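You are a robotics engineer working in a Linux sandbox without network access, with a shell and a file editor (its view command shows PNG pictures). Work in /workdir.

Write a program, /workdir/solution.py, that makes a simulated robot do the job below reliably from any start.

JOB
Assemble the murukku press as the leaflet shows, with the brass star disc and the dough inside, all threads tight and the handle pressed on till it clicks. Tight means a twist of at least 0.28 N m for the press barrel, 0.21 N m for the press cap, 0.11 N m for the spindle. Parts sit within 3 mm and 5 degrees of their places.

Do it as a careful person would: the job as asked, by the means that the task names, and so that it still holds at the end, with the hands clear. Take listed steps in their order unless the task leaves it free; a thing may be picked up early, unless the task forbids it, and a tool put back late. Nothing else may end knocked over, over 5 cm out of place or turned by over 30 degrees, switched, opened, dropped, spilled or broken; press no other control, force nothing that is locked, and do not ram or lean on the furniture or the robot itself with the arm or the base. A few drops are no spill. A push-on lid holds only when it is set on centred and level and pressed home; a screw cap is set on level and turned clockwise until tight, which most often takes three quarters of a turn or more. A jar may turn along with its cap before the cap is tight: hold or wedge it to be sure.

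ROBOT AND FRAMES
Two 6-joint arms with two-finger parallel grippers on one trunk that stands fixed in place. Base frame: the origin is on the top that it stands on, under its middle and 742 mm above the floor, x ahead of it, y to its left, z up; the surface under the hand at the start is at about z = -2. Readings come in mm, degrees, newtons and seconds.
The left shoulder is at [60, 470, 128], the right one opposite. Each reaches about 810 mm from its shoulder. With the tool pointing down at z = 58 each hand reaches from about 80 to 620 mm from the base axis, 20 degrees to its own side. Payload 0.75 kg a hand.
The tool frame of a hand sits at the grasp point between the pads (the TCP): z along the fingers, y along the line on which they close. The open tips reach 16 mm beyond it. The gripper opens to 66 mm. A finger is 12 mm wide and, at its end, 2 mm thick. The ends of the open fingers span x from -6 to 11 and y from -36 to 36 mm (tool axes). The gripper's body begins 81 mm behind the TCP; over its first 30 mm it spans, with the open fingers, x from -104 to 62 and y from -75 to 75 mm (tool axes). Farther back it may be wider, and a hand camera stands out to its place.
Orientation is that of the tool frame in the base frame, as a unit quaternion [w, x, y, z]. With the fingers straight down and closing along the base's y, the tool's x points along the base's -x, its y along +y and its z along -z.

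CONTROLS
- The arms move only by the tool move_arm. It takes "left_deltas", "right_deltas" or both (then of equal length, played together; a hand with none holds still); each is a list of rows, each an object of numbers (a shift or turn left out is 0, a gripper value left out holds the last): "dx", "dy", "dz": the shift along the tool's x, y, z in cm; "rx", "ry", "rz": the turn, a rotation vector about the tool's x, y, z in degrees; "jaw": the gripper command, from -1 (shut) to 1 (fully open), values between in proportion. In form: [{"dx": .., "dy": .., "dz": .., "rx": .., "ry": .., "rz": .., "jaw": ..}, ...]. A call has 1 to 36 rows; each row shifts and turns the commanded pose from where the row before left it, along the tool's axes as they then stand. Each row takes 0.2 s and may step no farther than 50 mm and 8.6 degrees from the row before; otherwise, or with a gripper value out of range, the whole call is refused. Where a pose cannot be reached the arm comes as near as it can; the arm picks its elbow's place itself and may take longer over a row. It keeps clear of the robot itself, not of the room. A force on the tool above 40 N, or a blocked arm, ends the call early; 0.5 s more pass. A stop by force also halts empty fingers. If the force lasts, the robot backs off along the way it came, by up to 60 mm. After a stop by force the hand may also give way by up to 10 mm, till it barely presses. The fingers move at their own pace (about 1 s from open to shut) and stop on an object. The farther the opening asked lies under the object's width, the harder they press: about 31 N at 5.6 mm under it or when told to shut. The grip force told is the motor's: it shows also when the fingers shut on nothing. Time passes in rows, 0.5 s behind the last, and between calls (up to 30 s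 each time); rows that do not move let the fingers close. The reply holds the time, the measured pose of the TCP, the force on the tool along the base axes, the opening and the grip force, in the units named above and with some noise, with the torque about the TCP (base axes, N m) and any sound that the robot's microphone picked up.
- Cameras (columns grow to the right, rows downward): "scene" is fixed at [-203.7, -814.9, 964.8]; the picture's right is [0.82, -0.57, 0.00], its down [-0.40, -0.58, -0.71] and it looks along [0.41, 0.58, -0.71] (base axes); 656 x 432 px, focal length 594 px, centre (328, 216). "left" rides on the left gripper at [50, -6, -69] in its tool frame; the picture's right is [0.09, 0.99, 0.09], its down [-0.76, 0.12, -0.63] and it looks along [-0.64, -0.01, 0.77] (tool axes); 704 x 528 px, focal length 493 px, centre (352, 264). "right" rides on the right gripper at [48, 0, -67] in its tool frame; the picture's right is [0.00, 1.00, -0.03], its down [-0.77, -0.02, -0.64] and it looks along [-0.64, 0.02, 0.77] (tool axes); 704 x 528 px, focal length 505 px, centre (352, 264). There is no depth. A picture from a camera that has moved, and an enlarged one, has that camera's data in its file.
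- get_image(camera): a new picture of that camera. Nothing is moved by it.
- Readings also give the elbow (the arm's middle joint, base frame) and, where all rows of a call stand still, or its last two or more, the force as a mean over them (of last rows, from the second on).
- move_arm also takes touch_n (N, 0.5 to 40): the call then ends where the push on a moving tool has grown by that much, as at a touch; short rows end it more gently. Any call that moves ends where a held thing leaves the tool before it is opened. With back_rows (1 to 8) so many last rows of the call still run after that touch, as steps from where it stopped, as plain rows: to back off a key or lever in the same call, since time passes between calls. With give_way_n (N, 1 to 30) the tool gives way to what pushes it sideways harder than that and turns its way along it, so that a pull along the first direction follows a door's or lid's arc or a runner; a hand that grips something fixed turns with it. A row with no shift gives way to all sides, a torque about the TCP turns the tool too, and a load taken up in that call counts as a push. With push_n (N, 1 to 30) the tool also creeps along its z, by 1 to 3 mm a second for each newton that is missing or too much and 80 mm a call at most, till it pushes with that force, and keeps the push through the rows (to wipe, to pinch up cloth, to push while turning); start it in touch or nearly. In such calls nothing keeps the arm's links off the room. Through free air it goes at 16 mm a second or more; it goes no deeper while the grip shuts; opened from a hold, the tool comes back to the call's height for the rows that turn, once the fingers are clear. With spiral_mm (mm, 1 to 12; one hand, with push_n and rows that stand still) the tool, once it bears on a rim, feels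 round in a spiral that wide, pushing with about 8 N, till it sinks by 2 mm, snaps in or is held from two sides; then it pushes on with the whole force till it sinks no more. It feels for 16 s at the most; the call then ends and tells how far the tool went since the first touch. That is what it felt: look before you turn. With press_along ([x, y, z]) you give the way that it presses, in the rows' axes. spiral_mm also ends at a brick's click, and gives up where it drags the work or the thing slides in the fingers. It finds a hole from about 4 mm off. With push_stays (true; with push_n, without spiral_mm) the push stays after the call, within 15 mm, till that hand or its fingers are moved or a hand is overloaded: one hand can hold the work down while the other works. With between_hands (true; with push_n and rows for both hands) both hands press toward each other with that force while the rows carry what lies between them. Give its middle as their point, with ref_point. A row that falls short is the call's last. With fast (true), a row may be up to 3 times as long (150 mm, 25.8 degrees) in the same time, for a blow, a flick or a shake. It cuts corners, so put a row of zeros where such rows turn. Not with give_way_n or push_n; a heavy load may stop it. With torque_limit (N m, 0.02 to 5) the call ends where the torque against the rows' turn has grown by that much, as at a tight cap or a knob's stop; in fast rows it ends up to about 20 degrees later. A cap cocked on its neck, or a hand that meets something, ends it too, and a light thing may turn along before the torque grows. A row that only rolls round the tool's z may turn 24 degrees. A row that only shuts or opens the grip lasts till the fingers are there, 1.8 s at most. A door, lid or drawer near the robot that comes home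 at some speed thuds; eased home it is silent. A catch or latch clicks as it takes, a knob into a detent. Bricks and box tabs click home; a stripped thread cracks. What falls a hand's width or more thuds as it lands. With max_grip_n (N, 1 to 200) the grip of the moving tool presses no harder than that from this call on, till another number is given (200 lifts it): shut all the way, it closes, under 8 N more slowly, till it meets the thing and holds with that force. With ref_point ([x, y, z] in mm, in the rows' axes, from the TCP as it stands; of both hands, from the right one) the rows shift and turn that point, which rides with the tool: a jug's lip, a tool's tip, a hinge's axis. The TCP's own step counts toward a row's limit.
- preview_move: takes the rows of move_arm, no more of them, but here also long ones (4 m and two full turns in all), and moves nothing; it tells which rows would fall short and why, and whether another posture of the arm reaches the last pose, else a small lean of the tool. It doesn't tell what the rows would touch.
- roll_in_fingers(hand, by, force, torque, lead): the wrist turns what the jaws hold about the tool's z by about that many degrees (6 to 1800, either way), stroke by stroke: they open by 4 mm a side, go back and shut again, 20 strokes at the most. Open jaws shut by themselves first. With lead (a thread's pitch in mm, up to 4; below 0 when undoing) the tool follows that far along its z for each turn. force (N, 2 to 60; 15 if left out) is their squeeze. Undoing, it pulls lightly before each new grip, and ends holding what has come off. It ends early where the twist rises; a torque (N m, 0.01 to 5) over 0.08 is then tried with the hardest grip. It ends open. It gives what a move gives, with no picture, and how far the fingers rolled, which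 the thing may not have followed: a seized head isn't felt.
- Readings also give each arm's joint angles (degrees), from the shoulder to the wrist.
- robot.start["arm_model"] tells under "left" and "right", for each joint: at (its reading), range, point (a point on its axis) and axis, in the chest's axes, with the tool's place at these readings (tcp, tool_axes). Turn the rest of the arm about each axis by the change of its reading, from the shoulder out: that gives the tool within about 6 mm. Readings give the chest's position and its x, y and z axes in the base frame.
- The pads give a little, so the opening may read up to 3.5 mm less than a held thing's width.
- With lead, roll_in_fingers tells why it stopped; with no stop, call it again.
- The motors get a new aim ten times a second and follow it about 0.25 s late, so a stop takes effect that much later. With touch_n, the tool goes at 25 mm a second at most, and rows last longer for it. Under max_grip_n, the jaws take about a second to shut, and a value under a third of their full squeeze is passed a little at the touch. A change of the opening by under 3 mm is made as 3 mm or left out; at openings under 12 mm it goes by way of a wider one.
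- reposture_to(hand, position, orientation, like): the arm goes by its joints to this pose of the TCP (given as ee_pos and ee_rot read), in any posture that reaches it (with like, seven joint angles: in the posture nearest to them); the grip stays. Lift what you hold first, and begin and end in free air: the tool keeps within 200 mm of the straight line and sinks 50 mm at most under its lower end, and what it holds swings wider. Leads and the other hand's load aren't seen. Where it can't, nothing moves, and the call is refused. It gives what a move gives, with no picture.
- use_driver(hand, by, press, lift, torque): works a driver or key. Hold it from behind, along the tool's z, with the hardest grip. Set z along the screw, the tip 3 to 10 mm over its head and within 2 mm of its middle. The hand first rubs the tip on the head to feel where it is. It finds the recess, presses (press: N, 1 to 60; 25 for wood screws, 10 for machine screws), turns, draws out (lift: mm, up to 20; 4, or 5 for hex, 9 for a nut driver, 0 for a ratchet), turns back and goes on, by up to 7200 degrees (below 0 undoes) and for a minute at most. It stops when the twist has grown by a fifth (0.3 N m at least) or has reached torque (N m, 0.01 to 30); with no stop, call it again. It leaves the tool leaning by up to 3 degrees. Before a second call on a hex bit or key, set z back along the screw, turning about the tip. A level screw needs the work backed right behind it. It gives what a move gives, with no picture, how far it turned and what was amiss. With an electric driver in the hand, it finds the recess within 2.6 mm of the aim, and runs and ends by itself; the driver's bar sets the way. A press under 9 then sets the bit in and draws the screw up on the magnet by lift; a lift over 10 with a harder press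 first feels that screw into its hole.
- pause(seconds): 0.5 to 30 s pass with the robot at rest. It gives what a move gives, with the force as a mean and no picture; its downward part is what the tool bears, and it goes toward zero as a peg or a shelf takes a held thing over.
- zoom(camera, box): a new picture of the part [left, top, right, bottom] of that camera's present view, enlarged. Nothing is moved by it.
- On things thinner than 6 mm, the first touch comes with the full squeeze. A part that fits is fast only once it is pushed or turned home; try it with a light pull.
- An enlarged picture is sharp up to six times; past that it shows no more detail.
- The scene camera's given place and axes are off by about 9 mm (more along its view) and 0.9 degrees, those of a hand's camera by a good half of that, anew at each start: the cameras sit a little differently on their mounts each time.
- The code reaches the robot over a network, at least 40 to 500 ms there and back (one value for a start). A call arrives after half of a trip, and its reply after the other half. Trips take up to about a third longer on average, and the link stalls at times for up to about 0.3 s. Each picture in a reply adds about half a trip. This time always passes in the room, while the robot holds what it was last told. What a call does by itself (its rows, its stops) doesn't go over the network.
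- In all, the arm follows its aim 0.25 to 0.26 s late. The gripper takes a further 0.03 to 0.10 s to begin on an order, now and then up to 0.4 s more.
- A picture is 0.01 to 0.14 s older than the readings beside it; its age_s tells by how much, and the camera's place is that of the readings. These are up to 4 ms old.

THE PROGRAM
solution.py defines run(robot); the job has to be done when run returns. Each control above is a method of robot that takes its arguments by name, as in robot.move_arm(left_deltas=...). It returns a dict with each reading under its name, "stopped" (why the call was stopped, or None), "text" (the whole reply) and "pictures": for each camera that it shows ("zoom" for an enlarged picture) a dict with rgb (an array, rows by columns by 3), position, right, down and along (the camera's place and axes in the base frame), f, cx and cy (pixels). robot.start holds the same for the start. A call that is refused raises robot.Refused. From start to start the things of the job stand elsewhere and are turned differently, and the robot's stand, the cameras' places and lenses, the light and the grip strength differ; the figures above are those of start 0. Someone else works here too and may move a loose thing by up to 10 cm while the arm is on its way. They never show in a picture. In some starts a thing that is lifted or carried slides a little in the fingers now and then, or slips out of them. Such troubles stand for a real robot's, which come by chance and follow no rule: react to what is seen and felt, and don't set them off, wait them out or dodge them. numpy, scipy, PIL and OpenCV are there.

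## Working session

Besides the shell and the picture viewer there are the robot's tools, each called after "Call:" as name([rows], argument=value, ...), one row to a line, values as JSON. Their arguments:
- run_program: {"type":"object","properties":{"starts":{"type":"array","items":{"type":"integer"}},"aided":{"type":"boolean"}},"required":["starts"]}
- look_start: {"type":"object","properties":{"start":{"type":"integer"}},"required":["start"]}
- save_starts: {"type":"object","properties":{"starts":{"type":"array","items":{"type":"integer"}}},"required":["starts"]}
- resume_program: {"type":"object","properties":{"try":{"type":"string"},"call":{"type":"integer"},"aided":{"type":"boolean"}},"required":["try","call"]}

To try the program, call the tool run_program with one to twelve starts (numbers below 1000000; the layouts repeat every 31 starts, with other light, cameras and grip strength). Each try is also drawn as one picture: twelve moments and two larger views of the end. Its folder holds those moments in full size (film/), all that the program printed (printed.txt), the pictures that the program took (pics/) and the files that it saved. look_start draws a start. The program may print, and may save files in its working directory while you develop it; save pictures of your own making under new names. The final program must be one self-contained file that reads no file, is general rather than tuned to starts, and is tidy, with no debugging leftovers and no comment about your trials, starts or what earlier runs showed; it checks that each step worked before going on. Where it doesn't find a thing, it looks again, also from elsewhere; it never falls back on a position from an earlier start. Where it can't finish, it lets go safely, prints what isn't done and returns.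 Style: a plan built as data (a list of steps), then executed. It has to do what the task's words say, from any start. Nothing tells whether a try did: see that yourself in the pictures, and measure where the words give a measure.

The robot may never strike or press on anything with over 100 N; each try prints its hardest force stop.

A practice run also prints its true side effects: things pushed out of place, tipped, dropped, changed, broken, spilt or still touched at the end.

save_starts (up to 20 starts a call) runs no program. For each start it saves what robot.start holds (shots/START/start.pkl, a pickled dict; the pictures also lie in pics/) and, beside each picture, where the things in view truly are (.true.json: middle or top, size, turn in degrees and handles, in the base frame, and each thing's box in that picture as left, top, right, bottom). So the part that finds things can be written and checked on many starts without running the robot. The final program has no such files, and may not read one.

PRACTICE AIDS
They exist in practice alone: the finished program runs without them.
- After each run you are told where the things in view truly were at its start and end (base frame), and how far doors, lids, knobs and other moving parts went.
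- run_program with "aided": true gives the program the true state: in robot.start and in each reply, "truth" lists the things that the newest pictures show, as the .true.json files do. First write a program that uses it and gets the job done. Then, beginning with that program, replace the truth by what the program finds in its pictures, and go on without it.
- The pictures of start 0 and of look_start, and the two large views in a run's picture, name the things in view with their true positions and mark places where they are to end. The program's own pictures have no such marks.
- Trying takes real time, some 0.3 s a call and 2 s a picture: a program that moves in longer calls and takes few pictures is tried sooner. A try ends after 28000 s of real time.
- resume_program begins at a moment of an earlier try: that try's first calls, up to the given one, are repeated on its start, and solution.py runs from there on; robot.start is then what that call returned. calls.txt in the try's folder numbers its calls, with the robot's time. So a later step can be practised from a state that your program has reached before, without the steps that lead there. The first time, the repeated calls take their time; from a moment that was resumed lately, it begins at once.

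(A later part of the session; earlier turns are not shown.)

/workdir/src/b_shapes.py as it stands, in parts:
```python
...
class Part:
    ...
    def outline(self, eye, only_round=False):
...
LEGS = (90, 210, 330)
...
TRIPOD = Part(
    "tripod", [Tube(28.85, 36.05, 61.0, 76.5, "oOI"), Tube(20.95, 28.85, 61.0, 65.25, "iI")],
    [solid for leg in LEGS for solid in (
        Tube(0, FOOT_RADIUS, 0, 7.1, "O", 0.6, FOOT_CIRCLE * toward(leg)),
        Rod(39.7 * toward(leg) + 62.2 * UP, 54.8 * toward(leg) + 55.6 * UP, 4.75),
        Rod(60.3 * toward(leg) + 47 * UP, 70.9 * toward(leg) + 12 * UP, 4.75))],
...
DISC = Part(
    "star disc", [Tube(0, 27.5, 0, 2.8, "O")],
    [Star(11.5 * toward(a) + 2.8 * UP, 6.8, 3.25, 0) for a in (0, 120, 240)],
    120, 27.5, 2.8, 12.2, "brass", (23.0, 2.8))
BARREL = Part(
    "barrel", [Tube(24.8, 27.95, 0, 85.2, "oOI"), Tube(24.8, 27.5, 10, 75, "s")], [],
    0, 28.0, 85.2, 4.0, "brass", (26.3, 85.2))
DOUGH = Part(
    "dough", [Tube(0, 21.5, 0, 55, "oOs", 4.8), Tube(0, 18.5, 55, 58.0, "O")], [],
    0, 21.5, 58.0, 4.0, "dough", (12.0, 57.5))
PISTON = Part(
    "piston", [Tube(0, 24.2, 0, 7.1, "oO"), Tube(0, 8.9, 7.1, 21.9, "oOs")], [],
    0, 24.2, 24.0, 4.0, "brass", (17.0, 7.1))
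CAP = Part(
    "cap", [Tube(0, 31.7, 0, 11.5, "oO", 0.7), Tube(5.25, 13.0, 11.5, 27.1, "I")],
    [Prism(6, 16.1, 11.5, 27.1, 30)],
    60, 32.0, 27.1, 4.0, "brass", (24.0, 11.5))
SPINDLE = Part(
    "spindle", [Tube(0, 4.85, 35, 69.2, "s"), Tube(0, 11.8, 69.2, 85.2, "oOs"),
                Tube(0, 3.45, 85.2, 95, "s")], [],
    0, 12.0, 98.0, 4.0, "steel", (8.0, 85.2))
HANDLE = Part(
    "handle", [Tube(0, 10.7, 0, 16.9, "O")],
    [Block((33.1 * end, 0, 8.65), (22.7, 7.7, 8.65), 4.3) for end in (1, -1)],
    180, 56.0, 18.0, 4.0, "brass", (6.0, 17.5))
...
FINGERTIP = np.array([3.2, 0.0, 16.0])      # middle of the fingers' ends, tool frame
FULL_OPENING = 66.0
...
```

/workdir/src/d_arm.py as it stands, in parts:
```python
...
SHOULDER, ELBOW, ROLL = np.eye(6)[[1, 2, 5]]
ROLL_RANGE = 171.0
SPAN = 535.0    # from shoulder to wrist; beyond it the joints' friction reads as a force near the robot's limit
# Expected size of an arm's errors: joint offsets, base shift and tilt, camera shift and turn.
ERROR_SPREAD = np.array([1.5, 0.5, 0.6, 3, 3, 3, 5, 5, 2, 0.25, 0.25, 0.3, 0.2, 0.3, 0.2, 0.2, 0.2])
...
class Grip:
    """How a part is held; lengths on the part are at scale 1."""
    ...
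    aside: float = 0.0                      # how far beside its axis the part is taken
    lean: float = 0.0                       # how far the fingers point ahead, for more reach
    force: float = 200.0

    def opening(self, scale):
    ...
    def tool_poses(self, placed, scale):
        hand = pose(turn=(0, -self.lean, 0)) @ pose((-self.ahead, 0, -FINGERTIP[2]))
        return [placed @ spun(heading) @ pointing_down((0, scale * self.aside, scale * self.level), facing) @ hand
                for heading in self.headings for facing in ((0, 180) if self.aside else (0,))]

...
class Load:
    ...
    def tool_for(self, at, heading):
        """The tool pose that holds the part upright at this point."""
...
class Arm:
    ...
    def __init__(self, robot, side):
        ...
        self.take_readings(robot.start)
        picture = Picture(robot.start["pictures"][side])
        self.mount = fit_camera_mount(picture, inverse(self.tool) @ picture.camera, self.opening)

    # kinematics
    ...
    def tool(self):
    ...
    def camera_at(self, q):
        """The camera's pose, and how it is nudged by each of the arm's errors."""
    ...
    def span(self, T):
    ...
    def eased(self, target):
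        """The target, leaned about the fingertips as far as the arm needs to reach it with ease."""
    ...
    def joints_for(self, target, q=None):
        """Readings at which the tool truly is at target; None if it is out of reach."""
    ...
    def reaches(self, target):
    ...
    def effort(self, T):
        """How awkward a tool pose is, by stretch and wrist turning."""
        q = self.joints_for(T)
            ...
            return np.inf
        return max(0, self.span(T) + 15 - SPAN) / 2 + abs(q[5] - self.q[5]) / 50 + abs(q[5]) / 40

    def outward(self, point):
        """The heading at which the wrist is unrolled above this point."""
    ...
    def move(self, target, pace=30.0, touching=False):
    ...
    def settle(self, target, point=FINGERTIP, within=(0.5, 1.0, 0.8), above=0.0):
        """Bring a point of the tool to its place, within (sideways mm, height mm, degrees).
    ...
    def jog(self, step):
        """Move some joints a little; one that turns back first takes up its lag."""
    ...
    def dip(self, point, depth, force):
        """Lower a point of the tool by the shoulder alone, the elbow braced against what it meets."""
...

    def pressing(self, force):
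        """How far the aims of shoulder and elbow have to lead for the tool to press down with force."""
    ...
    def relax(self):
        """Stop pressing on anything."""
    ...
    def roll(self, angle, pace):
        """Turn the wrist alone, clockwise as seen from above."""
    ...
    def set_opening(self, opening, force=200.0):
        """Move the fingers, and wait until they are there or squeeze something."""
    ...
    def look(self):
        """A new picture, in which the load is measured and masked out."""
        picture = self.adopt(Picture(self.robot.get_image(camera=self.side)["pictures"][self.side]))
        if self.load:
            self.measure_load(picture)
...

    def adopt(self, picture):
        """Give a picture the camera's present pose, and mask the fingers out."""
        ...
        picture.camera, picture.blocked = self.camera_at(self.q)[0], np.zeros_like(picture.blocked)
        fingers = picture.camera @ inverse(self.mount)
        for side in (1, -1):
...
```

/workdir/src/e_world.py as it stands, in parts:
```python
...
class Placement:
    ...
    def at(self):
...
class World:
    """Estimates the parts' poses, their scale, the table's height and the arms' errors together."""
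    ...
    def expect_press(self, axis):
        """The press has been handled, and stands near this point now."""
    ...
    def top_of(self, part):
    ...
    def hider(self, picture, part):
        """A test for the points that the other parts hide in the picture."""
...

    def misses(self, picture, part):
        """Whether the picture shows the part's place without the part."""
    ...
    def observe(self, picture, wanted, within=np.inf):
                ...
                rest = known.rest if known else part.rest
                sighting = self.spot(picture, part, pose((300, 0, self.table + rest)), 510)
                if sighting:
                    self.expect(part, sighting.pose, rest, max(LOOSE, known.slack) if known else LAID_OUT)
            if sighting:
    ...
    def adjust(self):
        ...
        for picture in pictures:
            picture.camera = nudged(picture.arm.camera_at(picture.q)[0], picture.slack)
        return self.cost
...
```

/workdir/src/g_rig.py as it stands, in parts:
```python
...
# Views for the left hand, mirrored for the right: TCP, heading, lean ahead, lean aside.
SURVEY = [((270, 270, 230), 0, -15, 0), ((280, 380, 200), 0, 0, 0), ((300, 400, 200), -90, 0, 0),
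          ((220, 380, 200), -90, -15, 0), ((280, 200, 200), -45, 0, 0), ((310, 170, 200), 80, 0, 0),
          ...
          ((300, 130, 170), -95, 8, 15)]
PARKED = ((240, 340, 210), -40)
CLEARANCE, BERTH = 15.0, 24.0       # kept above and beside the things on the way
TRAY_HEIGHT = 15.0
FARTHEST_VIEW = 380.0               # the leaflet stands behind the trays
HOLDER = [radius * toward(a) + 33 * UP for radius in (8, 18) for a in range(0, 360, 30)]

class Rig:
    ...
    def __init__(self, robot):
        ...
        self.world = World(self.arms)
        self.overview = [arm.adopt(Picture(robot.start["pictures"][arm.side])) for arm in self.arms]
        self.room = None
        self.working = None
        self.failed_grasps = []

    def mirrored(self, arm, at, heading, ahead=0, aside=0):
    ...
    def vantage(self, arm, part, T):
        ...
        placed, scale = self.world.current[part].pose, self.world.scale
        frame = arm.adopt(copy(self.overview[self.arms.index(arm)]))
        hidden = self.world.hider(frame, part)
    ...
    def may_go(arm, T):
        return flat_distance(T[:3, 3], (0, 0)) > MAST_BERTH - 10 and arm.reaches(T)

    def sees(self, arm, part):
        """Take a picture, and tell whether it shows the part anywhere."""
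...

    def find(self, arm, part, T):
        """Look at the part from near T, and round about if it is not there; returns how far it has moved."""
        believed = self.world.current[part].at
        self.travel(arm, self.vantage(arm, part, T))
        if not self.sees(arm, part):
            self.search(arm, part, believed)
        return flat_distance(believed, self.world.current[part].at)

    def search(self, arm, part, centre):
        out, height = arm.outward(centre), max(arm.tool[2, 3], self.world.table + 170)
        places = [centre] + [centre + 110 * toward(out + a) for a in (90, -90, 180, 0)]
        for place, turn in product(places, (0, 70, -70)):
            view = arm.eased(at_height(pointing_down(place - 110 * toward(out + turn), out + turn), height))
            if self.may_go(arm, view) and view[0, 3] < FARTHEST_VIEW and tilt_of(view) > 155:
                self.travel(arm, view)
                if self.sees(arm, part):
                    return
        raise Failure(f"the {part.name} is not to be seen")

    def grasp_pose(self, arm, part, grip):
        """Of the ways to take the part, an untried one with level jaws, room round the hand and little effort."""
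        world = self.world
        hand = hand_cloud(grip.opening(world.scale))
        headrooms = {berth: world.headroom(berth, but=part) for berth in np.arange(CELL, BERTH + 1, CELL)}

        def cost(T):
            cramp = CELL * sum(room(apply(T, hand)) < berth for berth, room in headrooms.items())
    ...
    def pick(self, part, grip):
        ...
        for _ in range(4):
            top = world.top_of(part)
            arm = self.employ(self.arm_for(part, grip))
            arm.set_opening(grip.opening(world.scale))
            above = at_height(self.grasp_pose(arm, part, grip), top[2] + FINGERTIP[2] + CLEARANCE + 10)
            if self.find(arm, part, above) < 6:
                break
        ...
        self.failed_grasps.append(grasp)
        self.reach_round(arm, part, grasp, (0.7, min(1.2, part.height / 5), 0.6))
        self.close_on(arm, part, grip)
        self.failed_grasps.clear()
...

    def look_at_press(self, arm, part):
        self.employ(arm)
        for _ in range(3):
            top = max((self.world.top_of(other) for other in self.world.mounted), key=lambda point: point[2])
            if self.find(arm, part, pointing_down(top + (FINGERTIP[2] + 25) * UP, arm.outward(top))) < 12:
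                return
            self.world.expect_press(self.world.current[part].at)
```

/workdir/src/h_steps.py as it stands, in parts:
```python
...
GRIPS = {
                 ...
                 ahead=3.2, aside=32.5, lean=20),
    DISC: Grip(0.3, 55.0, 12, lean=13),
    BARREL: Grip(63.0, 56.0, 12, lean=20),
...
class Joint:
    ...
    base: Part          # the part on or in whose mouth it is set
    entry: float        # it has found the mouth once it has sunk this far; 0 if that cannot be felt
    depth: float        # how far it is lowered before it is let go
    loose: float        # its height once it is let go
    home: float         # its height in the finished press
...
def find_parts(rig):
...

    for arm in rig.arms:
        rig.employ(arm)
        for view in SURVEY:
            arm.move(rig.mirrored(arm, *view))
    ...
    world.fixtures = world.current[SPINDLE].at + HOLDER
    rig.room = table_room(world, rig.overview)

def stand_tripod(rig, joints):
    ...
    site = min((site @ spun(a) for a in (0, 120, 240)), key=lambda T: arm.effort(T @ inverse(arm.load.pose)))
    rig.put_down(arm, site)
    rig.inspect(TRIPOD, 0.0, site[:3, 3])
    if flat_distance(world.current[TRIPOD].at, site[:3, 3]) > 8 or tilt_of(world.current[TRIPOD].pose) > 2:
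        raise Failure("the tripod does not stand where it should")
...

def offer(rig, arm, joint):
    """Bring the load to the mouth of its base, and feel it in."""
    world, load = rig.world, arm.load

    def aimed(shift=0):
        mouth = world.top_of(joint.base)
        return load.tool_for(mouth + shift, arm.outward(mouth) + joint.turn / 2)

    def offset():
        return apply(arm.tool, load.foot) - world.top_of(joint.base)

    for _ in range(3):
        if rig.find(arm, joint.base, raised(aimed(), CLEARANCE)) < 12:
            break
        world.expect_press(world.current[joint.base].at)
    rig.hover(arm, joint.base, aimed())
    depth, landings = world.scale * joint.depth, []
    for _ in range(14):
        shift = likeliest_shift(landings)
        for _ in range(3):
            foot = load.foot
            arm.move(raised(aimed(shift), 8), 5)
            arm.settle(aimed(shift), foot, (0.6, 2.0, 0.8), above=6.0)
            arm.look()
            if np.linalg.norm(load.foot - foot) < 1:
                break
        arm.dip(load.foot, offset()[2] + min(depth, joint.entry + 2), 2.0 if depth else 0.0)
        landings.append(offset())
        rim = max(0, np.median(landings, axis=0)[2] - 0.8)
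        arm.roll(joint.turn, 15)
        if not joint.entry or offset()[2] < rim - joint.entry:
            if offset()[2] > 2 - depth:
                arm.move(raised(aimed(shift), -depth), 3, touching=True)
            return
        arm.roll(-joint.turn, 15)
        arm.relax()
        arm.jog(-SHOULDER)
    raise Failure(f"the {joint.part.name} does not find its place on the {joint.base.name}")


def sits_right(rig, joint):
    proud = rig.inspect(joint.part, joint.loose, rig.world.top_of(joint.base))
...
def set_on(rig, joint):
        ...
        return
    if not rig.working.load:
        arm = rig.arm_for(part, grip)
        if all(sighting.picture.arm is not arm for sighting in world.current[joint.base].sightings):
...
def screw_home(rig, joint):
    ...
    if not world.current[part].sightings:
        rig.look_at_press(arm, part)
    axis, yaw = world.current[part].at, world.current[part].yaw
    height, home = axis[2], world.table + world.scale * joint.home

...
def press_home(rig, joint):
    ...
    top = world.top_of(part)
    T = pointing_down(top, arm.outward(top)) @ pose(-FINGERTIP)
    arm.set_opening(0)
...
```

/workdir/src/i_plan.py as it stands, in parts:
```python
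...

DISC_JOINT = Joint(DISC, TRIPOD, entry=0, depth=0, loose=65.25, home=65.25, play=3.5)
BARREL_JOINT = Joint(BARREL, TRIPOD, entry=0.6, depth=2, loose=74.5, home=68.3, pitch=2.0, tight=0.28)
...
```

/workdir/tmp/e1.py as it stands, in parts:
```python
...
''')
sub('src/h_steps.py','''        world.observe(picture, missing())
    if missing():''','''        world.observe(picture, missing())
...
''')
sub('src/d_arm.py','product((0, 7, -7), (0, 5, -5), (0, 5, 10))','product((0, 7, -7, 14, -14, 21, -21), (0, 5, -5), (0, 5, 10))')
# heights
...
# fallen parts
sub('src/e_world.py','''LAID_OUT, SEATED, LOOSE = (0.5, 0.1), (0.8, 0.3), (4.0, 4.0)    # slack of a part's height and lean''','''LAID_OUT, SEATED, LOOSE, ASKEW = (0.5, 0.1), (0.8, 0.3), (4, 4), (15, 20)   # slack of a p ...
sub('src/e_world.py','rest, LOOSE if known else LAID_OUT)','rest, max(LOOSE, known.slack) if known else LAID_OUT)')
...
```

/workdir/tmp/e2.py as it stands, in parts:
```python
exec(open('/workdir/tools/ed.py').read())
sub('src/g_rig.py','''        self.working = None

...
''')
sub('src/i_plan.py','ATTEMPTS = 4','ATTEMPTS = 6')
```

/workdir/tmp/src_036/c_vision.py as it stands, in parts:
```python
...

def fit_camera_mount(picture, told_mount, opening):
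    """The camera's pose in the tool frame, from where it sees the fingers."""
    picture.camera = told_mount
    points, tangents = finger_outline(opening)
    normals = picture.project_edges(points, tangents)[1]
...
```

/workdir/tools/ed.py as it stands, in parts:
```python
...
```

Call:
resume_program(try="043_start9", call=87, aided=true)

```text
start 9: the program ran to its end; ended at 256 s after 15 calls; force stops 0; side effects: press barrel is still touched; picture: runs/045_start9/film.png
truly, at the start (base frame, mm): press tripod middle [281.0, -25.0, 29.0], turned -16.0 degrees; star disc middle [197.0, 200.0, 5.0], turned -103.0 degrees; dough roll middle [305.0, 332.0, 24.0], turned -70.0 degrees; piston middle [250.0, -293.0, 7.0], turned -179.0 degrees; press barrel middle [340.0, 217.0, 36.0], turned -135.0 degrees; press cap middle [407.0, -269.0, 9.0], turned -142.0 degrees; spindle middle [453.0, -348.0, 43.0], turned -84.0 degrees; wooden handle middle [303.0, -391.0, 4.0], turned 176.0 degrees; disc tray middle [262.0, 255.0, -2.0], turned -83.0 degrees; noodle disc middle [183.0, 297.0, 5.0], turned -83.0 degrees; spindle tray middle [350.0, -318.0, 8.0], turned -75.0 degrees; murukku press leaflet middle [574.0, 34.0, 124.0], turned -82.0 degrees
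truly, at the end (base frame, mm): press tripod middle [160.0, -59.0, 29.0], turned -2.0 degrees; star disc middle [161.0, -76.0, 57.0], turned -123.0 degrees; dough roll middle [305.0, 332.0, 24.0], turned -70.0 degrees; piston middle [250.0, -293.0, 7.0], turned -179.0 degrees; press barrel middle [283.0, 9.0, 145.0], turned 180.0 degrees; press cap middle [407.0, -269.0, 9.0], turned -142.0 degrees; spindle middle [453.0, -348.0, 43.0], turned -84.0 degrees; wooden handle middle [303.0, -391.0, 4.0], turned 176.0 degrees; spindle tray middle [350.0, -318.0, 8.0], turned -75.0 degrees; murukku press leaflet middle [574.0, 34.0, 124.0], turned -82.0 degrees; disc tray middle [262.0, 255.0, -2.0], turned -83.0 degrees; napkin middle [361.0, -593.0, 15.0], its own corners [[360.0, -575.0, -8.0], [362.0, -694.0, 0.0], [401.0, -705.0, -8.0], [423.0, -469.0, -8.0]], 30% lying open; noodle disc middle [183.0, 297.0, 5.0], turned -83.0 degrees
solution.py", line 1824, in save
    _P(open(f'ck_{n:04d}_{name}.pkl', 'wb')).dump((n, rig)); log('== checkpoint', name, n, 'real %.0f s' % (_tm.time() - rig.left.robot.t0))
    ~~~~~~~~~~~~~~~~~~~~~~~~~~~~~~~~~~~~~~~~~~~~~^^^^^^^^^^
AttributeError: Can't get local object 'script.<locals>.<lambda>'
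```

```bash
cd /workdir; for r in runs/04[45]_*; do echo $r; grep TRIAL $r/log.txt | sed 's/  */ /g; s/np.float64//g'; done
```

```text
runs/044_start11
TRIAL [-2.57 -0.61 0.46] (0, 'yaw', 150.0) -> False proud 2.3 tilt 0.8 ([141.0, -87.0, 122.0], 0, 'yaw', 153.0)
runs/045_start9
```

```bash
cd /workdir && grep -v "get_image" runs/044_start11/log.txt | sed "s/move_a {'\(left\|right\)_deltas': /mv /; s/ sag \[.*//; s/ slack \[[^]]*\]//; s/array//; s/  */ /g; s/\[ /[/g; s/ 0\./ ./g; s/-0\./-./g; s/ M\[[^]]*\]//" | cut -c1-170 | sed -n '17,62p'; grep -v "^   #" runs/045_start9/log.txt | cut -c1-150 | head -12
```

```text
 LOAD barrel foot [23.62 -.09 78.93] lean [-19.12 .04] moved [0.04 -.5 .16] q 1.0 1.0 2 vs truth (([1.22, 2.68, 1.3 ]), 2)
 seen tripod:0.88/0.8 | cost 208.4 s 1.080 table -6.3 new [] .5s
 #117 t252 mv 16} p[135.9, -82.3, 176.4] F[-2.7, 21.8, -10.2] o60.2 g33.1 
 LOAD barrel foot [23.67 -.16 78.9 ] lean [-19.14 .07] moved [0.05 -.07 -.03] q .97 .97 2 vs truth (([2.2 , 1.53, 1.77]), 2)
 #119 t254 mv 3} p[134.9, -83.9, 171.7] F[-3.3, 25.0, -11.5] o60.2 g33.1 
 settled 0 calls, miss [-.24 -1.03 7.99 -.32 -.08 -. ]
 LOAD barrel foot [23.68 -.15 78.88] lean [-19.14 .07] moved [0.01 .01 -.02] q .98 .98 2 vs truth (([1.97, 2.31, -. ]), 0)
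 #121 t256 mv 9} p[134.2, -84.3, 164.2] F[-1.6, 11.0, .6] o60.2 g33.2 
 DIP 10.1 [-1.39 .61 -7.56]
 LOAD barrel foot [23.26 -.19 79.01] lean [-18.82 .1 ] moved [-.42 -.04 .13] q .96 .96 2 vs truth (([1.9 , 1.26, .45]), 0)
 #123 t258 mv 2, 'max_grip_n': 200.0} p[135.2, -84.4, 161.6] F[-2.7, 10.8, -.1] o65.9 g0.0 
 #124 t259 mv 2} p[134.8, -84.4, 161.7] F[-2.6, 14.6, -7.2] o65.9 g0.2 
 #125 t264 mv 26} p[232.4, 330.3, 211.0] F[4.7, -5.4, -2.8] o65.9 g0.1 
 #126 t270 mv 20} p[138.9, -112.1, 279.0] F[-4.2, -16.5, -11.8] o18.9 g0.0 
 seen barrel:0.93/1.0 | cost 209.6 s 1.080 table -6.3 new [] .3s
 INSPECT barrel proud 2.27 tilt .8 [143.49 -86.5 76.41] moved [0.31 -1.36] vs truth (([2.3 , 1.03, .4 ]), 0) tripod yaw 31.0
TRIAL [-2.57 -.61 .46] (0, 'yaw', 150.0) -> False proud 2.3 tilt .8 ([141.0, -87.0, 122.0], 0, 'yaw', 153.0)
 #128 t274 mv 20} p[233.6, -340.5, 212.7] F[10.4, 8.4, 4.9] o18.9 g0.1 
 #129 t275 mv 2, 'max_grip_n': 200.0} p[232.4, 330.3, 211.0] F[5.4, -5.0, -3.4] o65.9 g0.0 
 #130 t281 mv 21} p[155.2, -22.7, 250.4] F[-4.3, 19.9, -10.7] o65.9 g0.1 
 seen tripod:0.91/0.7 barrel:0.89/1.0 | cost 219.8 s 1.080 table -6.5 new [] .5s
 #132 t285 mv 12} p[136.7, -84.1, 207.5] F[3.4, -14.9, 7.7] o65.9 g0.0 
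 #134 t286 mv 2} p[135.5, -83.4, 207.1] F[-3.6, 23.3, -9.4] o65.9 g0.1 
 #135 t287 mv 2} p[135.7, -84.2, 206.9] F[-4.0, 25.1, -9.6] o65.9 g0.1 
 settled 2 calls, miss [0.21 -.16 -.19 -.11 -.34 .27]
 #136 t289 mv 9} p[135.2, -84.9, 167.2] F[1.0, -6.0, 6.7] o65.9 g0.2 
 #137 t290 mv 2} p[136.3, -84.0, 165.7] F[1.0, -7.5, 7.3] o65.9 g0.1 
 settled 1 calls, miss [0.15 .33 .15 .07 -.11 -.02]
 #138 t291 mv 2, 'max_grip_n': 200.0} p[136.0, -84.0, 165.7] F[-1.9, .9, 2.4] o60.2 g32.9 
 MOVED press tripod [131.0, -70.0, 35.0] [233.0, 24.0, 90.0] 1
 MOVED star disc [141.0, -87.0, 66.0] [249.0, 12.0, 122.0] 1
 #139 t296 mv 18} p[243.8, 16.0, 225.0] F[-.7, -.8, -17.9] o59.1 g30.3 
 LOAD barrel foot [21.78 .32 86.52] lean [-15.24 -.24] moved [-3.61 .16 6.35] q .18 1.0 21 vs truth (([0.94, 2.87, 1.01]), 1)
 seen | cost 219.8 s 1.080 table -6.5 new [] 3.3s
 MISSED tripod 140
Traceback (most recent call last):
 File "solution.py", line 1864, in run
 if 'script' in globals(): return script(rig)
 ~~~~~~^^^^^
 File "solution.py", line 1957, in script
 rig.find(arm, joint.base, raised(aimed(), CLEARANCE))
 ~~~~~~~~^^^^^^^^^^^^^^^^^^^^^^^^^^^^^^^^^^^^^^^^^^^^^
 File "solution.py", line 1361, in find
 if not self.sees(arm, part):
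 ~~~~~~~~~^^^^^^^^^^^
 File "solution.py", line 1355, in sees
  seen tripod:0.88/1.0 star disc:0.97/0.8 | cost 146.0 s 0.960 table -7.4 new [] slack [-0.01 -0.08 -0.15  0.    0.   -0.02] 0.6s
Traceback (most recent call last):
  File "solution.py", line 1864, in run
    if 'script' in globals(): return script(rig)
                                     ~~~~~~^^^^^
  File "solution.py", line 1957, in script
```

```bash
cd /workdir && cat > tmp/s1.py <<'EOF'

def script(rig):
    world, joint, grip, arm = rig.world, BARREL_JOINT, GRIPS[BARREL], rig.left
    rig.look_at_press(arm, TRIPOD)
    T = arm.robot.truth
    def tr(): return np.subtract(T['press barrel']['centre'], T['star disc']['centre']), T['press barrel']['tilt'], 'yaw', (T['press barrel']['yaw'] - T['press tripod']['yaw']) % 360
    rig.pick(BARREL, grip)
    load = arm.load
    for k, turn in enumerate([0, 4, 8, 12, 16, 20, 24, 28, 32, 36, 30, 22, 14, 6, -2, -6, -10, -14, -18, -22]):
      try:
        def aimed(shift=0):
            mouth = world.top_of(joint.base)
            return load.tool_for(mouth + shift, arm.outward(mouth) + turn)
        def offset(): return apply(arm.tool, load.foot) - world.top_of(joint.base)
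        if k % 7 == 0:
            rig.find(arm, joint.base, raised(aimed(), CLEARANCE))
            rig.hover(arm, joint.base, aimed())
        arm.move(raised(aimed(), 8), 5)
        arm.settle(aimed(), load.foot, (0.6, 2.0, 0.8), above=6.0)
        q, a = arm.q, arm.aim
        arm.dip(load.foot, offset()[2] + 2.1, 2.0)
        log('JOINTS dq', arm.q - q, 'lead', a - q, '->', arm.aim - arm.q, 'sag', arm.sag)
        arm.look()
        log('TRIAL', turn, offset(), *tr())
        arm.relax(); arm.jog(-SHOULDER); arm.move(raised(aimed(), 8), 5)
      except Failure as e:
        log('TRIAL fail', str(e)[:80]); rig.recover()
EOF
python tools/build.py dev ck='043_start11/ck_*_s2*' script=tmp/s1.py; python tools/pic.py 2 0.8 None 045_start9:102 044_start11:122
```

```text
{211.7: '/workdir/runs/043_start11/ck_0100_s2.pkl'}
```

Call:
resume_program(try="043_start11", call=100, aided=true)

```text
start 11: the program ran to its end; ended at 481 s after 223 calls; force stops 0; side effects: press barrel is still touched; picture: runs/046_start11/film.png
truly, at the start (base frame, mm): press tripod middle [350.0, -57.0, 35.0], turned 19.0 degrees; star disc middle [300.0, 204.0, 6.0], turned -98.0 degrees; dough roll middle [421.0, 277.0, 28.0], turned -72.0 degrees; piston middle [271.0, -246.0, 11.0], turned 24.0 degrees; press barrel middle [431.0, 201.0, 43.0], turned -139.0 degrees; press cap middle [404.0, -296.0, 12.0], turned -122.0 degrees; spindle middle [402.0, -374.0, 51.0], turned 129.0 degrees; wooden handle middle [274.0, -373.0, 7.0], turned -24.0 degrees; disc tray middle [376.0, 244.0, -1.0], turned -101.0 degrees; noodle disc middle [319.0, 305.0, 6.0], turned -101.0 degrees; spindle tray middle [323.0, -319.0, 12.0], turned -102.0 degrees; murukku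 press leaflet middle [620.0, 16.0, 126.0], turned -98.0 degrees
truly, at the end (base frame, mm): press tripod middle [132.0, -65.0, 35.0], turned 28.0 degrees; star disc middle [142.0, -84.0, 66.0], turned -132.0 degrees; dough roll middle [421.0, 277.0, 28.0], turned -72.0 degrees; piston middle [271.0, -246.0, 11.0], turned 24.0 degrees; press barrel middle [141.0, -85.0, 130.0], turned 165.0 degrees; press cap middle [404.0, -296.0, 12.0], turned -122.0 degrees; spindle middle [402.0, -374.0, 51.0], turned 129.0 degrees; wooden handle middle [274.0, -373.0, 7.0], turned -24.0 degrees; spindle tray middle [323.0, -319.0, 12.0], turned -102.0 degrees; napkin middle [239.0, -606.0, 16.0], its own corners [[243.0, -587.0, -6.0], [214.0, -703.0, 2.0], [247.0, -724.0, -6.0], [333.0, -502.0, -6.0]], 30% lying open; disc tray middle [376.0, 244.0, -1.0], turned -101.0 degrees
```

```bash
cd /workdir; for r in runs/046_*; do echo $r; grep "TRIAL\|JOINTS" $r/log.txt | sed 's/  */ /g; s/np.float64//g; s/\[ /[/g; s/0\././g; s/JOINTS//; s/TRIAL//' | paste - - ; done; cat tools/pic.py
```

```text
runs/046_start11
 dq [-.07 .55 .22 -.14 -.19 .02] lead [-.4 .03 -.79 .81 -.41 -.15] -> [-.16 .62 -.08 .78 -.4 -.33] sag [.24 .51 .17 -.75 .28 .33]	 0 [.91 -.19 -.02] [-1. 1. 56.] 0 yaw 157.0
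 dq [-.22 .65 .06 .09 -.02 .09] lead [-.08 .15 -.67 .7 -.2 .11] -> [.03 .64 .04 .75 -.29 -.22] sag [.19 .81 .06 -.82 .47 .14]	 4 [2.31 -.69 -.13] [. 1. 56.] 0 yaw 164.0
 dq [-.04 .47 .44 .12 -.35 -.03] lead [-.05 -1.92 -.86 .62 . .21] -> [-.16 .86 -.31 .62 .04 -. ] sag [.2 .91 .21 -.74 .31 .05]	 8 [-.39 3.17 .71] [-1. -1. 57.] 2 yaw 167.0
 dq [-.04 .26 .13 .41 -.34 .01] lead [-.45 -2.56 -.23 .89 .07 -.18] -> [-.26 .5 -.49 .59 .13 -.38] sag [.09 1.35 .35 -.55 .33 .32]	 12 [-2.12 -.15 1.25] [-2. -3. 57.] 1 yaw 171.0
 dq [-.05 .65 .03 .21 -.32 -.01] lead [-.39 .12 -.8 .64 -.23 .11] -> [-.24 .63 -.17 .49 -.03 -.1 ] sag [.23 1.31 .36 -.69 .31 .15]	 16 [-.95 -1.28 .73] [-2. -3. 57.] 0 yaw 175.0
 dq [-.01 .51 .07 .02 -.06 .02] lead [-.13 .23 -1.12 .68 .17 -.17] -> [-.25 .79 -.26 .73 -.02 -.35] sag [.26 1.25 .47 -.68 .12 .23]	 20 [.07 -.01 .66] [-1. -2. 57.] 0 yaw 179.0
 dq [.02 .53 .16 .09 -.14 .08] lead [-.03 -.09 -.72 .38 -.06 .28] -> [-.21 .52 -.19 .48 -.14 -.04] sag [.2 1.27 .31 -.6 .26 .04]	 24 [-.34 -.7 .55] [-1. -3. 56.] 0 yaw 183.0
 dq [. .45 .31 -.01 -.44 -.01] lead [-.14 -1.69 .11 .69 -.33 .08] -> [-.25 .57 -.33 .6 -. -.08] sag [.28 .99 .38 -.69 .51 .37]	 28 [.29 -1.39 .99] [. -3. 57.] 0 yaw 187.0
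 dq [.02 .54 .21 .08 -.38 .1 ] lead [-.08 .04 -.8 .64 -.1 -.23] -> [-.25 .67 -.29 .69 .02 -.43] sag [.27 1.35 .34 -.65 .29 .15]	 32 [-.28 -1.75 .7 ] [-1. -3. 56.] 0 yaw 192.0
 dq [. .73 -.19 .07 -.02 .07] lead [-.3 -2.11 -.79 .56 -.18 -.16] -> [-.21 .31 -.02 .61 -.29 -.32] sag [.24 1.33 .4 -.57 .41 .2 ]	 36 [-.05 -1.27 .94] [-1. -3. 57.] 1 yaw 196.0
 dq [-.01 .58 .19 -.22 -.1 -.01] lead [-.26 -.36 .27 .49 -.22 -.34] -> [-.17 .68 -.19 .65 -.02 -.22] sag [.21 1.52 .25 -.43 .43 .27]	 30 [1.54 -. .82] [1. -2. 57.] 0 yaw 189.0
 dq [-.02 .59 -.01 . . -.01] lead [-.36 .07 .3 .67 -.31 -.44] -> [-.19 .61 .01 .56 -.12 -.25] sag [.21 1.47 .25 -.49 .32 .32]	 22 [.58 -. .93] [. -2. 57.] 1 yaw 181.0
 dq [-.01 .67 .02 .03 -.13 .02] lead [-.4 -2.76 .18 .76 -.35 -.47] -> [-.23 .53 -.11 .54 -.07 -.29] sag [.23 1.4 .32 -.53 .24 .27]	 14 [.34 -.19 1.03] [. -2. 57.] 0 yaw 173.0
 dq [-.05 .47 .24 .17 -.09 -.14] lead [-. -.34 .41 .79 -.31 -.3 ] -> [-.08 .77 -.14 .51 -.06 -.07] sag [.12 1.33 .28 -.49 .21 .13]	 6 [-.09 -.34 .88] [-1. -2. 57.] 0 yaw 165.0
 dq [-.01 .64 -.15 -.09 -.31 -.04] lead [-.36 .11 -.06 .7 -.18 -.71] -> [-.24 .52 -.07 .7 -.14 -.44] sag [.19 1.04 .35 -.75 .24 .27]	 -2 [.43 -2.21 .85] [-1. -2. 57.] 0 yaw 157.0
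 dq [-.02 .46 .14 .03 -.54 .13] lead [-.28 -2.43 -.59 .82 -.35 -.07] -> [-.2 .51 -.12 .63 .09 -.42] sag [.21 1.24 .09 -.88 .46 .28]	 -6 [.06 1.11 1.07] [1. -4. 57.] 3 yaw 154.0
 dq [-.05 .42 .23 .12 -.48 -.09] lead [-.05 -2.33 .17 .86 -.29 -.27] -> [-.13 .57 -.22 .59 -. -.01] sag [.17 1.44 .12 -.72 .35 .12]	 -10 [.59 1.41 .67] [. -2. 56.] 2 yaw 149.0
 dq [-.02 .48 .1 .13 -.41 -.49] lead [-.17 -2.33 -.69 1.04 -.28 -.79] -> [-.22 .55 -.16 .74 -.03 -.06] sag [.25 1.32 .13 -1.03 .48 .51]	 -14 [.68 -1.25 .91] [1. -3. 57.] 0 yaw 144.0
 dq [. .72 -. -.19 -.42 -.09] lead [-.35 .27 -.73 .86 -.2 -.56] -> [-.22 .76 -.13 .89 . -.32] sag [.24 1.27 .26 -.88 .39 .54]	 -18 [1.78 -1.72 .78] [2. -3. 56.] 0 yaw 141.0
 dq [.03 .43 -.06 -.3 -.06 .49] lead [-.35 . -.84 .81 .1 -.13] -> [-.24 .5 -.06 .98 -.12 -.48] sag [.23 1.3 .35 -.85 .19 .32]	 -22 [.92 2.15 .65] [. . 56.] 2 yaw 137.0
import re,glob,sys,os
sys.path.insert(0,'/workdir/tools')
def pic(run,n):
    d=f'/workdir/runs/{run}/'
    calls=[int(m) for m in re.findall(r'#(\d+) (?:get_image|zoom)',open(d+'log.txt').read())]
    fs=sorted([f for f in glob.glob(d+'pics/*.png')],key=lambda f:int(os.path.basename(f).split('_')[0]))
    return fs[len(fs)-len(calls)+calls.index(n)]
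if __name__=='__main__':
    from montage import montage
    from PIL import Image
    import numpy as np
    cols,scale,crop=int(sys.argv[1]),float(sys.argv[2]),eval(sys.argv[3])
    items=[a.split(':') for a in sys.argv[4:]]
    L=[(r,int(n)) for r,ns in items for n in ns.split(',')]
    ims=[np.array(Image.open(pic(r,n)).convert('RGB').crop(crop) if crop else Image.open(pic(r,n)).convert('RGB')) for r,n in L]
    montage(ims,'/workdir/tmp/m.png',cols,scale,[f'{r} #{n}' for r,n in L])
```

View /workdir/tmp/m.png

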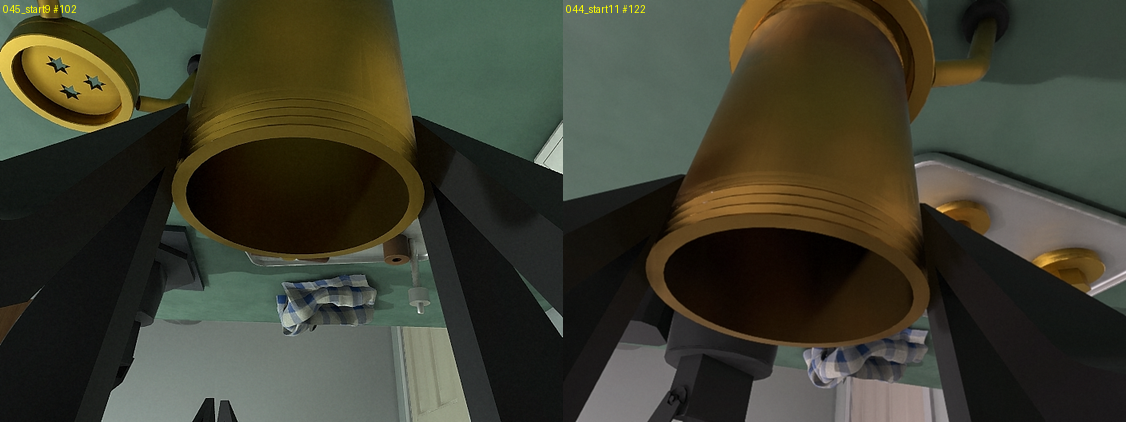

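```bash
cd /workdir && cp -r src tmp/src_046 && cat > tmp/e3.py <<'EOF'
exec(open('/workdir/tools/ed.py').read())
# A: camera mount from the blend
between('src/c_vision.py','def fit_camera_mount','    points, tangents = finger_outline','''def fit_camera_mount(pictures, told_mount, opening):
    """The camera's pose in the tool frame, from the fingers; they alone stay sharp in a blend of pictures."""
    picture = copy(pictures[0])
    picture.rgb = np.mean([other.rgb for other in pictures], axis=0).astype(np.uint8)
    picture.camera, picture.blocked = told_mount, np.zeros_like(picture.blocked)
    picture.shed()
''')
sub('src/d_arm.py','''        picture = Picture(robot.start["pictures"][side])
        self.mount = fit_camera_mount(picture, inverse(self.tool) @ picture.camera, self.opening)
''','''        self.first_picture = Picture(robot.start["pictures"][side])
        self.mount = inverse(self.tool) @ self.first_picture.camera
''')
sub('src/d_arm.py','''["pictures"][self.side]))
''','''["pictures"][self.side]), self.q)
''')
between('src/d_arm.py','    def adopt','        fingers = picture.camera','''    def adopt(self, picture, q):
        """Give a picture the camera's pose at the readings q, and mask the fingers out."""
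        picture.arm, picture.q, picture.slack = self, q.copy(), np.zeros(6)
        picture.camera, picture.blocked = self.camera_at(q)[0], np.zeros_like(picture.blocked)
''')
sub('src/g_rig.py','''        self.overview = [arm.adopt(Picture(robot.start["pictures"][arm.side])) for arm in self.arms]
        self.room = None
        self.working = None
''','''        self.room = None
        self.site = None
        self.working = self.right
''')
sub('src/g_rig.py','arm.adopt(copy(self.overview[self.arms.index(arm)]))','arm.adopt(copy(arm.first_picture), arm.q)')
between('src/h_steps.py','''    for arm in rig.arms:
        rig.employ(arm)
        for view''','''        picture.camera = nudged(''','''    overview = []
    for arm in rig.arms:
        rig.employ(arm)
        for view in SURVEY:
            arm.move(rig.mirrored(arm, *view))
            overview.append(arm.look())
        arm.mount = fit_camera_mount(overview[-len(SURVEY):], arm.mount, arm.opening)
        for picture in overview[-len(SURVEY):]:
            world.observe(arm.adopt(picture, picture.q), missing())
    for picture in overview:
''')
sub('src/h_steps.py','table_room(world, rig.overview)','table_room(world, overview)')
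# B: shoulder
between('src/g_rig.py','SURVEY = [','CLEARANCE, BERTH','''SURVEY = [((270, 270, 230), 0, -15, 0), ((300, 380, 200), 0, -15, 0), ((340, 340, 200), -45, 0, 0),
          ((320, 390, 200), -90, 0, 0), ((340, 380, 200), -135, -15, 0), ((300, 300, 200), -135, -15, 0),
          ((340, 240, 190), -130, 0, -15), ((300, 130, 170), -95, 8, 15), ((230, 90, 200), -40, -10, -15),
          ((290, 240, 170), -10, 12, 20), ((310, 170, 200), 80, 0, 0)]
PARKED = ((280, 330, 210), -40)
''')
sub('src/d_arm.py','''ROLL_RANGE = 171.0
''','''ROLL_RANGE = 171.0
BACKMOST = -30.0    # with the shoulder farther back, the elbow swings out behind the arm's foot
''')
sub('src/d_arm.py','''        """How awkward a tool pose is, by stretch and wrist turning."""''','''        """How awkward a tool pose is, by stretching, folding and wrist turning."""''')
sub('src/d_arm.py','''        return max(0, self.span(T) + 15 - SPAN) / 2 + abs(q[5] - self.q[5]) / 50 + abs(q[5]) / 40
''','''        stretch, fold = max(0, self.span(T) + 15 - SPAN), max(0, BACKMOST + 18 - q[1])
        return stretch / 2 + fold / 2 + abs(q[5] - self.q[5]) / 50 + abs(q[5]) / 40
''')
sub('src/g_rig.py','''        return flat_distance(T[:3, 3], (0, 0)) > MAST_BERTH - 10 and arm.reaches(T)
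''','''        q = arm.joints_for(T)
        return q is not None and q[1] > BACKMOST and flat_distance(T[:3, 3], (0, 0)) > MAST_BERTH - 10
''')
# C: discovery
sub('src/e_world.py','''                sighting = self.spot(picture, part, pose((300, 0, self.table + rest)), 510)
                if sighting:
''','''                sighting = self.discover(picture, part, rest)
                if sighting:
''')
sub('src/e_world.py','''    def misses(self''','''    def discover(self, picture, part, rest):
        """A full sighting of the part anywhere at this height, apart from the other parts; or None."""
        sighting = self.spot(picture, part, pose((300, 0, self.table + rest)), 510)
        if sighting and sighting.in_view > 0.7 and all(np.linalg.norm(other.at - sighting.pose[:3, 3]) > 25
                                                       for other in self.current.values() if other.part is not part):
            return sighting
        return None

    def drift(self, picture, part):
        """How far the part has been nudged along the table, if enough of it shows."""
        placed = self.current[part].pose
        fit = fit_outline(picture, lambda eye: part.outline(eye, True), placed, self.scale,
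                          (2, 2, 0.1, 0.05, 0.05, 0.05), (12, 8, 5, 3, 2.5), self.hider(picture, part))
        plain = fit is not None and len(fit.points) > 30 and fit.quality > 0.7
        return (fit.pose - placed)[:3, 3] * (1, 1, 0) if plain else np.zeros(3)

    def misses(self''')
# D: disc grip
sub('src/d_arm.py','''    force: float = 200.0
''','''    sink: float = 0.0                       # how much lower the fingers go, unless they touch down
    force: float = 200.0
''')
sub('src/h_steps.py','DISC: Grip(0.3, 55.0, 12, lean=13)','DISC: Grip(1.3, 55.0, 12, ahead=5.5, lean=13, sink=3.0)')
sub('src/g_rig.py','''min(1.2, part.height / 5), 0.6))
''','''min(1.2, part.height / 3), 0.6))
        if grip.sink:
            arm.dip(FINGERTIP, arm.tool[2, 3] - grasp[2, 3] + grip.sink, 0)
''')
# E: the press is followed
between('src/g_rig.py','    def sees(self','    def grasp_pose','''    def find(self, arm, part, T):
        """Look at the part from near T, and round about if it is not there; returns where it is."""
        world = self.world
        self.travel(arm, self.vantage(arm, part, T))
        if part in world.observe(arm.look(), [part], NEAR):
            return world.current[part].at
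        return self.search(arm, part, world.current[part].at)

    def search(self, arm, part, centre):
        """Look round a point for the part, or for the part of the press that it lies in; returns where it is."""
        world = self.world
        container = LIES_IN.get(part) if part in world.mounted else None
        out, height = arm.outward(centre), max(arm.tool[2, 3], world.table + 170)
        places = [centre] + [centre + 110 * toward(out + a) for a in (90, -90, 180, 0)]
        for place, turn in product(places, (0, 70, -70)):
            view = arm.eased(at_height(pointing_down(place - 110 * toward(out + turn), out + turn), height))
            if self.may_go(arm, view) and view[0, 3] < FARTHEST_VIEW and tilt_of(view) > 155:
                self.travel(arm, view)
                seen = world.observe(arm.look(), [part, container], NEAR)
                if part in seen:
                    return world.current[part].at
                if container in seen and flat_distance(world.current[container].at, centre) > 12:
                    return world.current[container].at
        raise Failure(f"the {part.name} is not to be seen")

''')
sub('src/g_rig.py','''HOLDER = [''','''NEAR = 270.0                        # parts as near as this to the camera are measured in passing
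LIES_IN = {DISC: TRIPOD, DOUGH: BARREL, PISTON: BARREL, SPINDLE: CAP}
HOLDER = [''')
sub('src/g_rig.py','''            top = world.top_of(part)
            arm = self.employ''','''            believed, top = world.current[part].at, world.top_of(part)
            arm = self.employ''')
sub('src/g_rig.py','if self.find(arm, part, above) < 6:','if flat_distance(self.find(arm, part, above), believed) < 6:')
between('src/g_rig.py','    def look_at_press',None,'''    def look_at_press(self, arm, part):
        """Look at a part of the press, and follow the press if someone has moved it."""
        world = self.world
        self.employ(arm)
        for _ in range(3):
            top = max((world.top_of(other) for other in world.mounted), key=lambda point: point[2]) + CLEARANCE * UP
            believed, heading = world.current[part].at, arm.outward(top)
            T = arm.load.tool_for(top, heading) if arm.load else pointing_down(top + (FINGERTIP[2] + 10) * UP, heading)
            found = self.find(arm, part, T)
            if flat_distance(found, believed) < 12:
                return
            world.expect_press(found)
        raise Failure("the press does not stay in its place")

    def press_strayed(self):
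        return flat_distance(self.world.current[TRIPOD].at, self.site) > 20

    def draw_press_back(self):
        """If someone has moved the press from its site, slide it back by a leg."""
        world = self.world
        for _ in range(4):
            if not self.press_strayed():
                return
            if self.working.load:
                self.put_down(self.working, self.working.load.source)
            arm = self.employ(self.right)
            arm.set_opening(FULL_OPENING)
            stand = world.current[TRIPOD].at
            out = arm.outward(stand)
            found = self.find(arm, TRIPOD, pointing_down(stand - 110 * toward(out) + 130 * UP, out))
            if flat_distance(found, stand) < 12:
                grasps = LEG_GRIP.tool_poses(world.current[TRIPOD].pose, world.scale)
                grasp = min(grasps, key=lambda T: abs(wrapped(heading_of(T) - 100)))
                arm.set_opening(LEG_GRIP.opening(world.scale))
                self.reach_round(arm, TRIPOD, grasp, (1.5, 1.5, 1.5))
                self.close_on(arm, TRIPOD, LEG_GRIP)
                start = arm.tool
                arm.move(pose((self.site - found) * (1, 1, 0)) @ start, 5, touching=True)
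                found = found + (arm.tool - start)[:3, 3]
                self.release(arm, LEG_GRIP)
            world.expect_press(found)
            self.look_at_press(arm, list(world.mounted)[-1])
        raise Failure("the press does not come back to its site")
''')
sub('src/g_rig.py','''HOLDER = [''','''LEG_GRIP = Grip(42.0, 9.5, 22, [leg + 180 for leg in LEGS], behind=57.0, lean=35)
HOLDER = [''')
sub('src/d_arm.py','''    lean: float = 0.0   ''','''    behind: float = 0.0                     # and how far short of it
    lean: float = 0.0   ''')
between('src/d_arm.py','''        return [placed @ spun(heading) @ pointing_down''','''                for heading in self.headings''','''        point = scale * np.array([-self.behind, self.aside, self.level])
        return [placed @ spun(heading) @ pointing_down(point, facing) @ hand
''')
sub('src/h_steps.py','''    rig.put_down(arm, site)
    rig.inspect(TRIPOD, 0.0, site[:3, 3])
    if flat_distance(world.current[TRIPOD].at, site[:3, 3]) > 8 or''','''    rig.site = site[:3, 3]
    rig.put_down(arm, site)
    rig.inspect(TRIPOD, 0.0, rig.site)
    if flat_distance(world.current[TRIPOD].at, rig.site) > 8 or''')
# F: offer
between('src/h_steps.py','def offer(','def sits_right','''def offer(rig, arm, joint):
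    """Bring the load to the mouth of its base, and feel it in."""
    world, load = rig.world, arm.load
    rig.look_at_press(arm, joint.base)
    if rig.press_strayed():
        raise Failure("the press has been moved")
    mouth, depth, landings = world.top_of(joint.base), world.scale * joint.depth, []

    def aimed(shift=0):
        return load.tool_for(mouth + shift, arm.outward(mouth) + joint.turn / 2)

    def offset():
        return apply(arm.tool, load.foot) - mouth

    def mouth_seen():
        return world.top_of(joint.base) + world.drift(arm.look(), joint.base)

    rig.hover(arm, joint.base, aimed())
    for _ in range(10):
        shift = likeliest_shift(landings)
        for _ in range(3):
            arm.move(raised(aimed(shift), 8), 5)
            arm.settle(aimed(shift), load.foot, (0.6, 2.0, 0.8), above=6.0)
            believed, mouth = offset(), mouth_seen()
            if np.linalg.norm(offset() - believed) < 1:
                break
        arm.dip(load.foot, offset()[2] + min(depth, joint.entry + 2), 2.0 if depth else 0.0)
        if joint.off_centre:
            mouth = mouth_seen()
        landings.append(offset())
        rim = max(0, np.median(landings, axis=0)[2] - 0.8)
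        arm.roll(joint.turn, 15)
        if offset()[2] < rim - joint.entry or np.hypot(*offset()[:2]) < joint.off_centre:
            if offset()[2] > 4 - depth:
                arm.move(raised(aimed(shift), -depth), 3, touching=True)
            return
        arm.roll(-joint.turn, 15)
        arm.lift(4 - offset()[2])
    raise Failure(f"the {joint.part.name} does not find its place on the {joint.base.name}")


''')
sub('src/d_arm.py','''    def pressing(self''','''    def lift(self, height):
        """Raise the tool by at least this much, by the shoulder alone."""
        goal = self.tool[2, 3] + height
        self.relax()
        for _ in range(6):
            if self.tool[2, 3] < goal:
                self.jog(-0.7 * SHOULDER)

    def pressing(self''')
sub('src/h_steps.py','''    entry: float        # it has found the mouth once it has sunk this far; 0 if that cannot be felt
''','''    entry: float        # it has found the mouth once it has sunk this far
    off_centre: float   # or if it rests this near the mouth's middle
''')
between('src/i_plan.py','DISC_JOINT =','PLAN =','''DISC_JOINT = Joint(DISC, TRIPOD, entry=2, off_centre=2.0, depth=0, loose=65.25, home=65.25, play=3.5)
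BARREL_JOINT = Joint(BARREL, TRIPOD, entry=0.6, off_centre=1.0, depth=2, loose=75.5, home=68.3, play=2.5,
                     pitch=2.0, tight=0.28)
DOUGH_JOINT = Joint(DOUGH, BARREL, entry=6, off_centre=0, depth=39, loose=68.1, home=68.1, play=14.0, lean=20.0)
PISTON_JOINT = Joint(PISTON, BARREL, entry=4, off_centre=0, depth=24, loose=128.0, home=128.0, play=4.0)
CAP_JOINT = Joint(CAP, BARREL, entry=2, off_centre=1.5, depth=0.5, loose=153.0, home=147.5, pitch=2.0, tight=0.21)
SPINDLE_JOINT = Joint(SPINDLE, CAP, entry=2.5, off_centre=0, depth=3.5, loose=170.5, home=150.3, play=3.0,
                      turn=310, pitch=5.0, tight=0.11)
HANDLE_JOINT = Joint(HANDLE, SPINDLE, entry=3, off_centre=0, depth=9, loose=236.5, home=235.3, play=4.0, lean=8.0)

''')
sub('src/h_steps.py','''    if not rig.working.load:
        arm = rig.arm_for''','''    rig.draw_press_back()
    if not rig.working.load:
        arm = rig.arm_for''')
sub('src/h_steps.py','''        rig.look_at_press(arm, part)
    axis, yaw''','''        rig.look_at_press(arm, part)
    rig.draw_press_back()
    axis, yaw''')
sub('src/h_steps.py','T = pointing_down(top, arm.outward(top)) @ pose(-FINGERTIP)','T = arm.eased(pointing_down(top, arm.outward(top)) @ pose(-FINGERTIP))')
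EOF
python tmp/e3.py && cat >> tools/devtail.py <<'EOF'
_drift = World.drift
def _dr(self, picture, part):
    _FITS.clear(); r = _drift(self, picture, part); L = picture.arm.load
    log('  DRIFT', r[:2], _FITS, 'offset', apply(picture.arm.tool, L.foot) - self.top_of(part) - r); return r
World.drift = _dr
_load = load
def load(f, proxy):
    rig = _load(f, proxy)
    if not hasattr(rig, 'site'):
        rig.site = [p for p in rig.world.placements if p.part is TRIPOD][-1].at.copy()
        for a, p in zip(rig.arms, rig.overview): a.first_picture = p
    return rig
EOF
python tools/build.py dev ck='043_start9/ck_0311_miss*' stop=7
```

```text
{603.4: '/workdir/runs/043_start9/ck_0311_miss.pkl'}
```

```bash
cd /workdir && python - <<'EOF'
exec(open('/workdir/tools/ed.py').read())
sub('src/h_steps.py','if offset()[2] > 4 - depth:','if joint.depth > joint.entry + 2:')
EOF
python tools/build.py dev ck='043_start9/ck_0311_miss*' stop=8
```

```text
{603.4: '/workdir/runs/043_start9/ck_0311_miss.pkl'}
```

Call:
resume_program(try="043_start9", call=311, aided=true)

```text
start 9: the program ran to its end; ended at 853 s after 116 calls; force stops 0; side effects: none; picture: runs/047_start9/film.png
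truly, at the start (base frame, mm): press tripod middle [281.0, -25.0, 29.0], turned -16.0 degrees; star disc middle [197.0, 200.0, 5.0], turned -103.0 degrees; dough roll middle [305.0, 332.0, 24.0], turned -70.0 degrees; piston middle [250.0, -293.0, 7.0], turned -179.0 degrees; press barrel middle [340.0, 217.0, 36.0], turned -135.0 degrees; press cap middle [407.0, -269.0, 9.0], turned -142.0 degrees; spindle middle [453.0, -348.0, 43.0], turned -84.0 degrees; wooden handle middle [303.0, -391.0, 4.0], turned 176.0 degrees; disc tray middle [262.0, 255.0, -2.0], turned -83.0 degrees; noodle disc middle [183.0, 297.0, 5.0], turned -83.0 degrees; spindle tray middle [350.0, -318.0, 8.0], turned -75.0 degrees; murukku press leaflet middle [574.0, 34.0, 124.0], turned -82.0 degrees
truly, at the end (base frame, mm): press tripod middle [182.0, -77.0, 29.0], turned -82.0 degrees; star disc middle [166.0, -80.0, 57.0], turned 157.0 degrees; dough roll middle [165.0, -79.0, 86.0], turned -179.0 degrees; piston middle [166.0, -80.0, 125.0], turned -151.0 degrees; press barrel middle [165.0, -80.0, 99.0], turned -145.0 degrees; press cap middle [165.0, -80.0, 151.0], turned -134.0 degrees; spindle middle [453.0, -348.0, 43.0], turned -84.0 degrees; wooden handle middle [303.0, -391.0, 4.0], turned 176.0 degrees; noodle disc middle [183.0, 297.0, 5.0], turned -83.0 degrees; disc tray middle [262.0, 255.0, -2.0], turned -83.0 degrees; spindle tray middle [350.0, -318.0, 8.0], turned -75.0 degrees
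ok 427 calls; real 238 s
```

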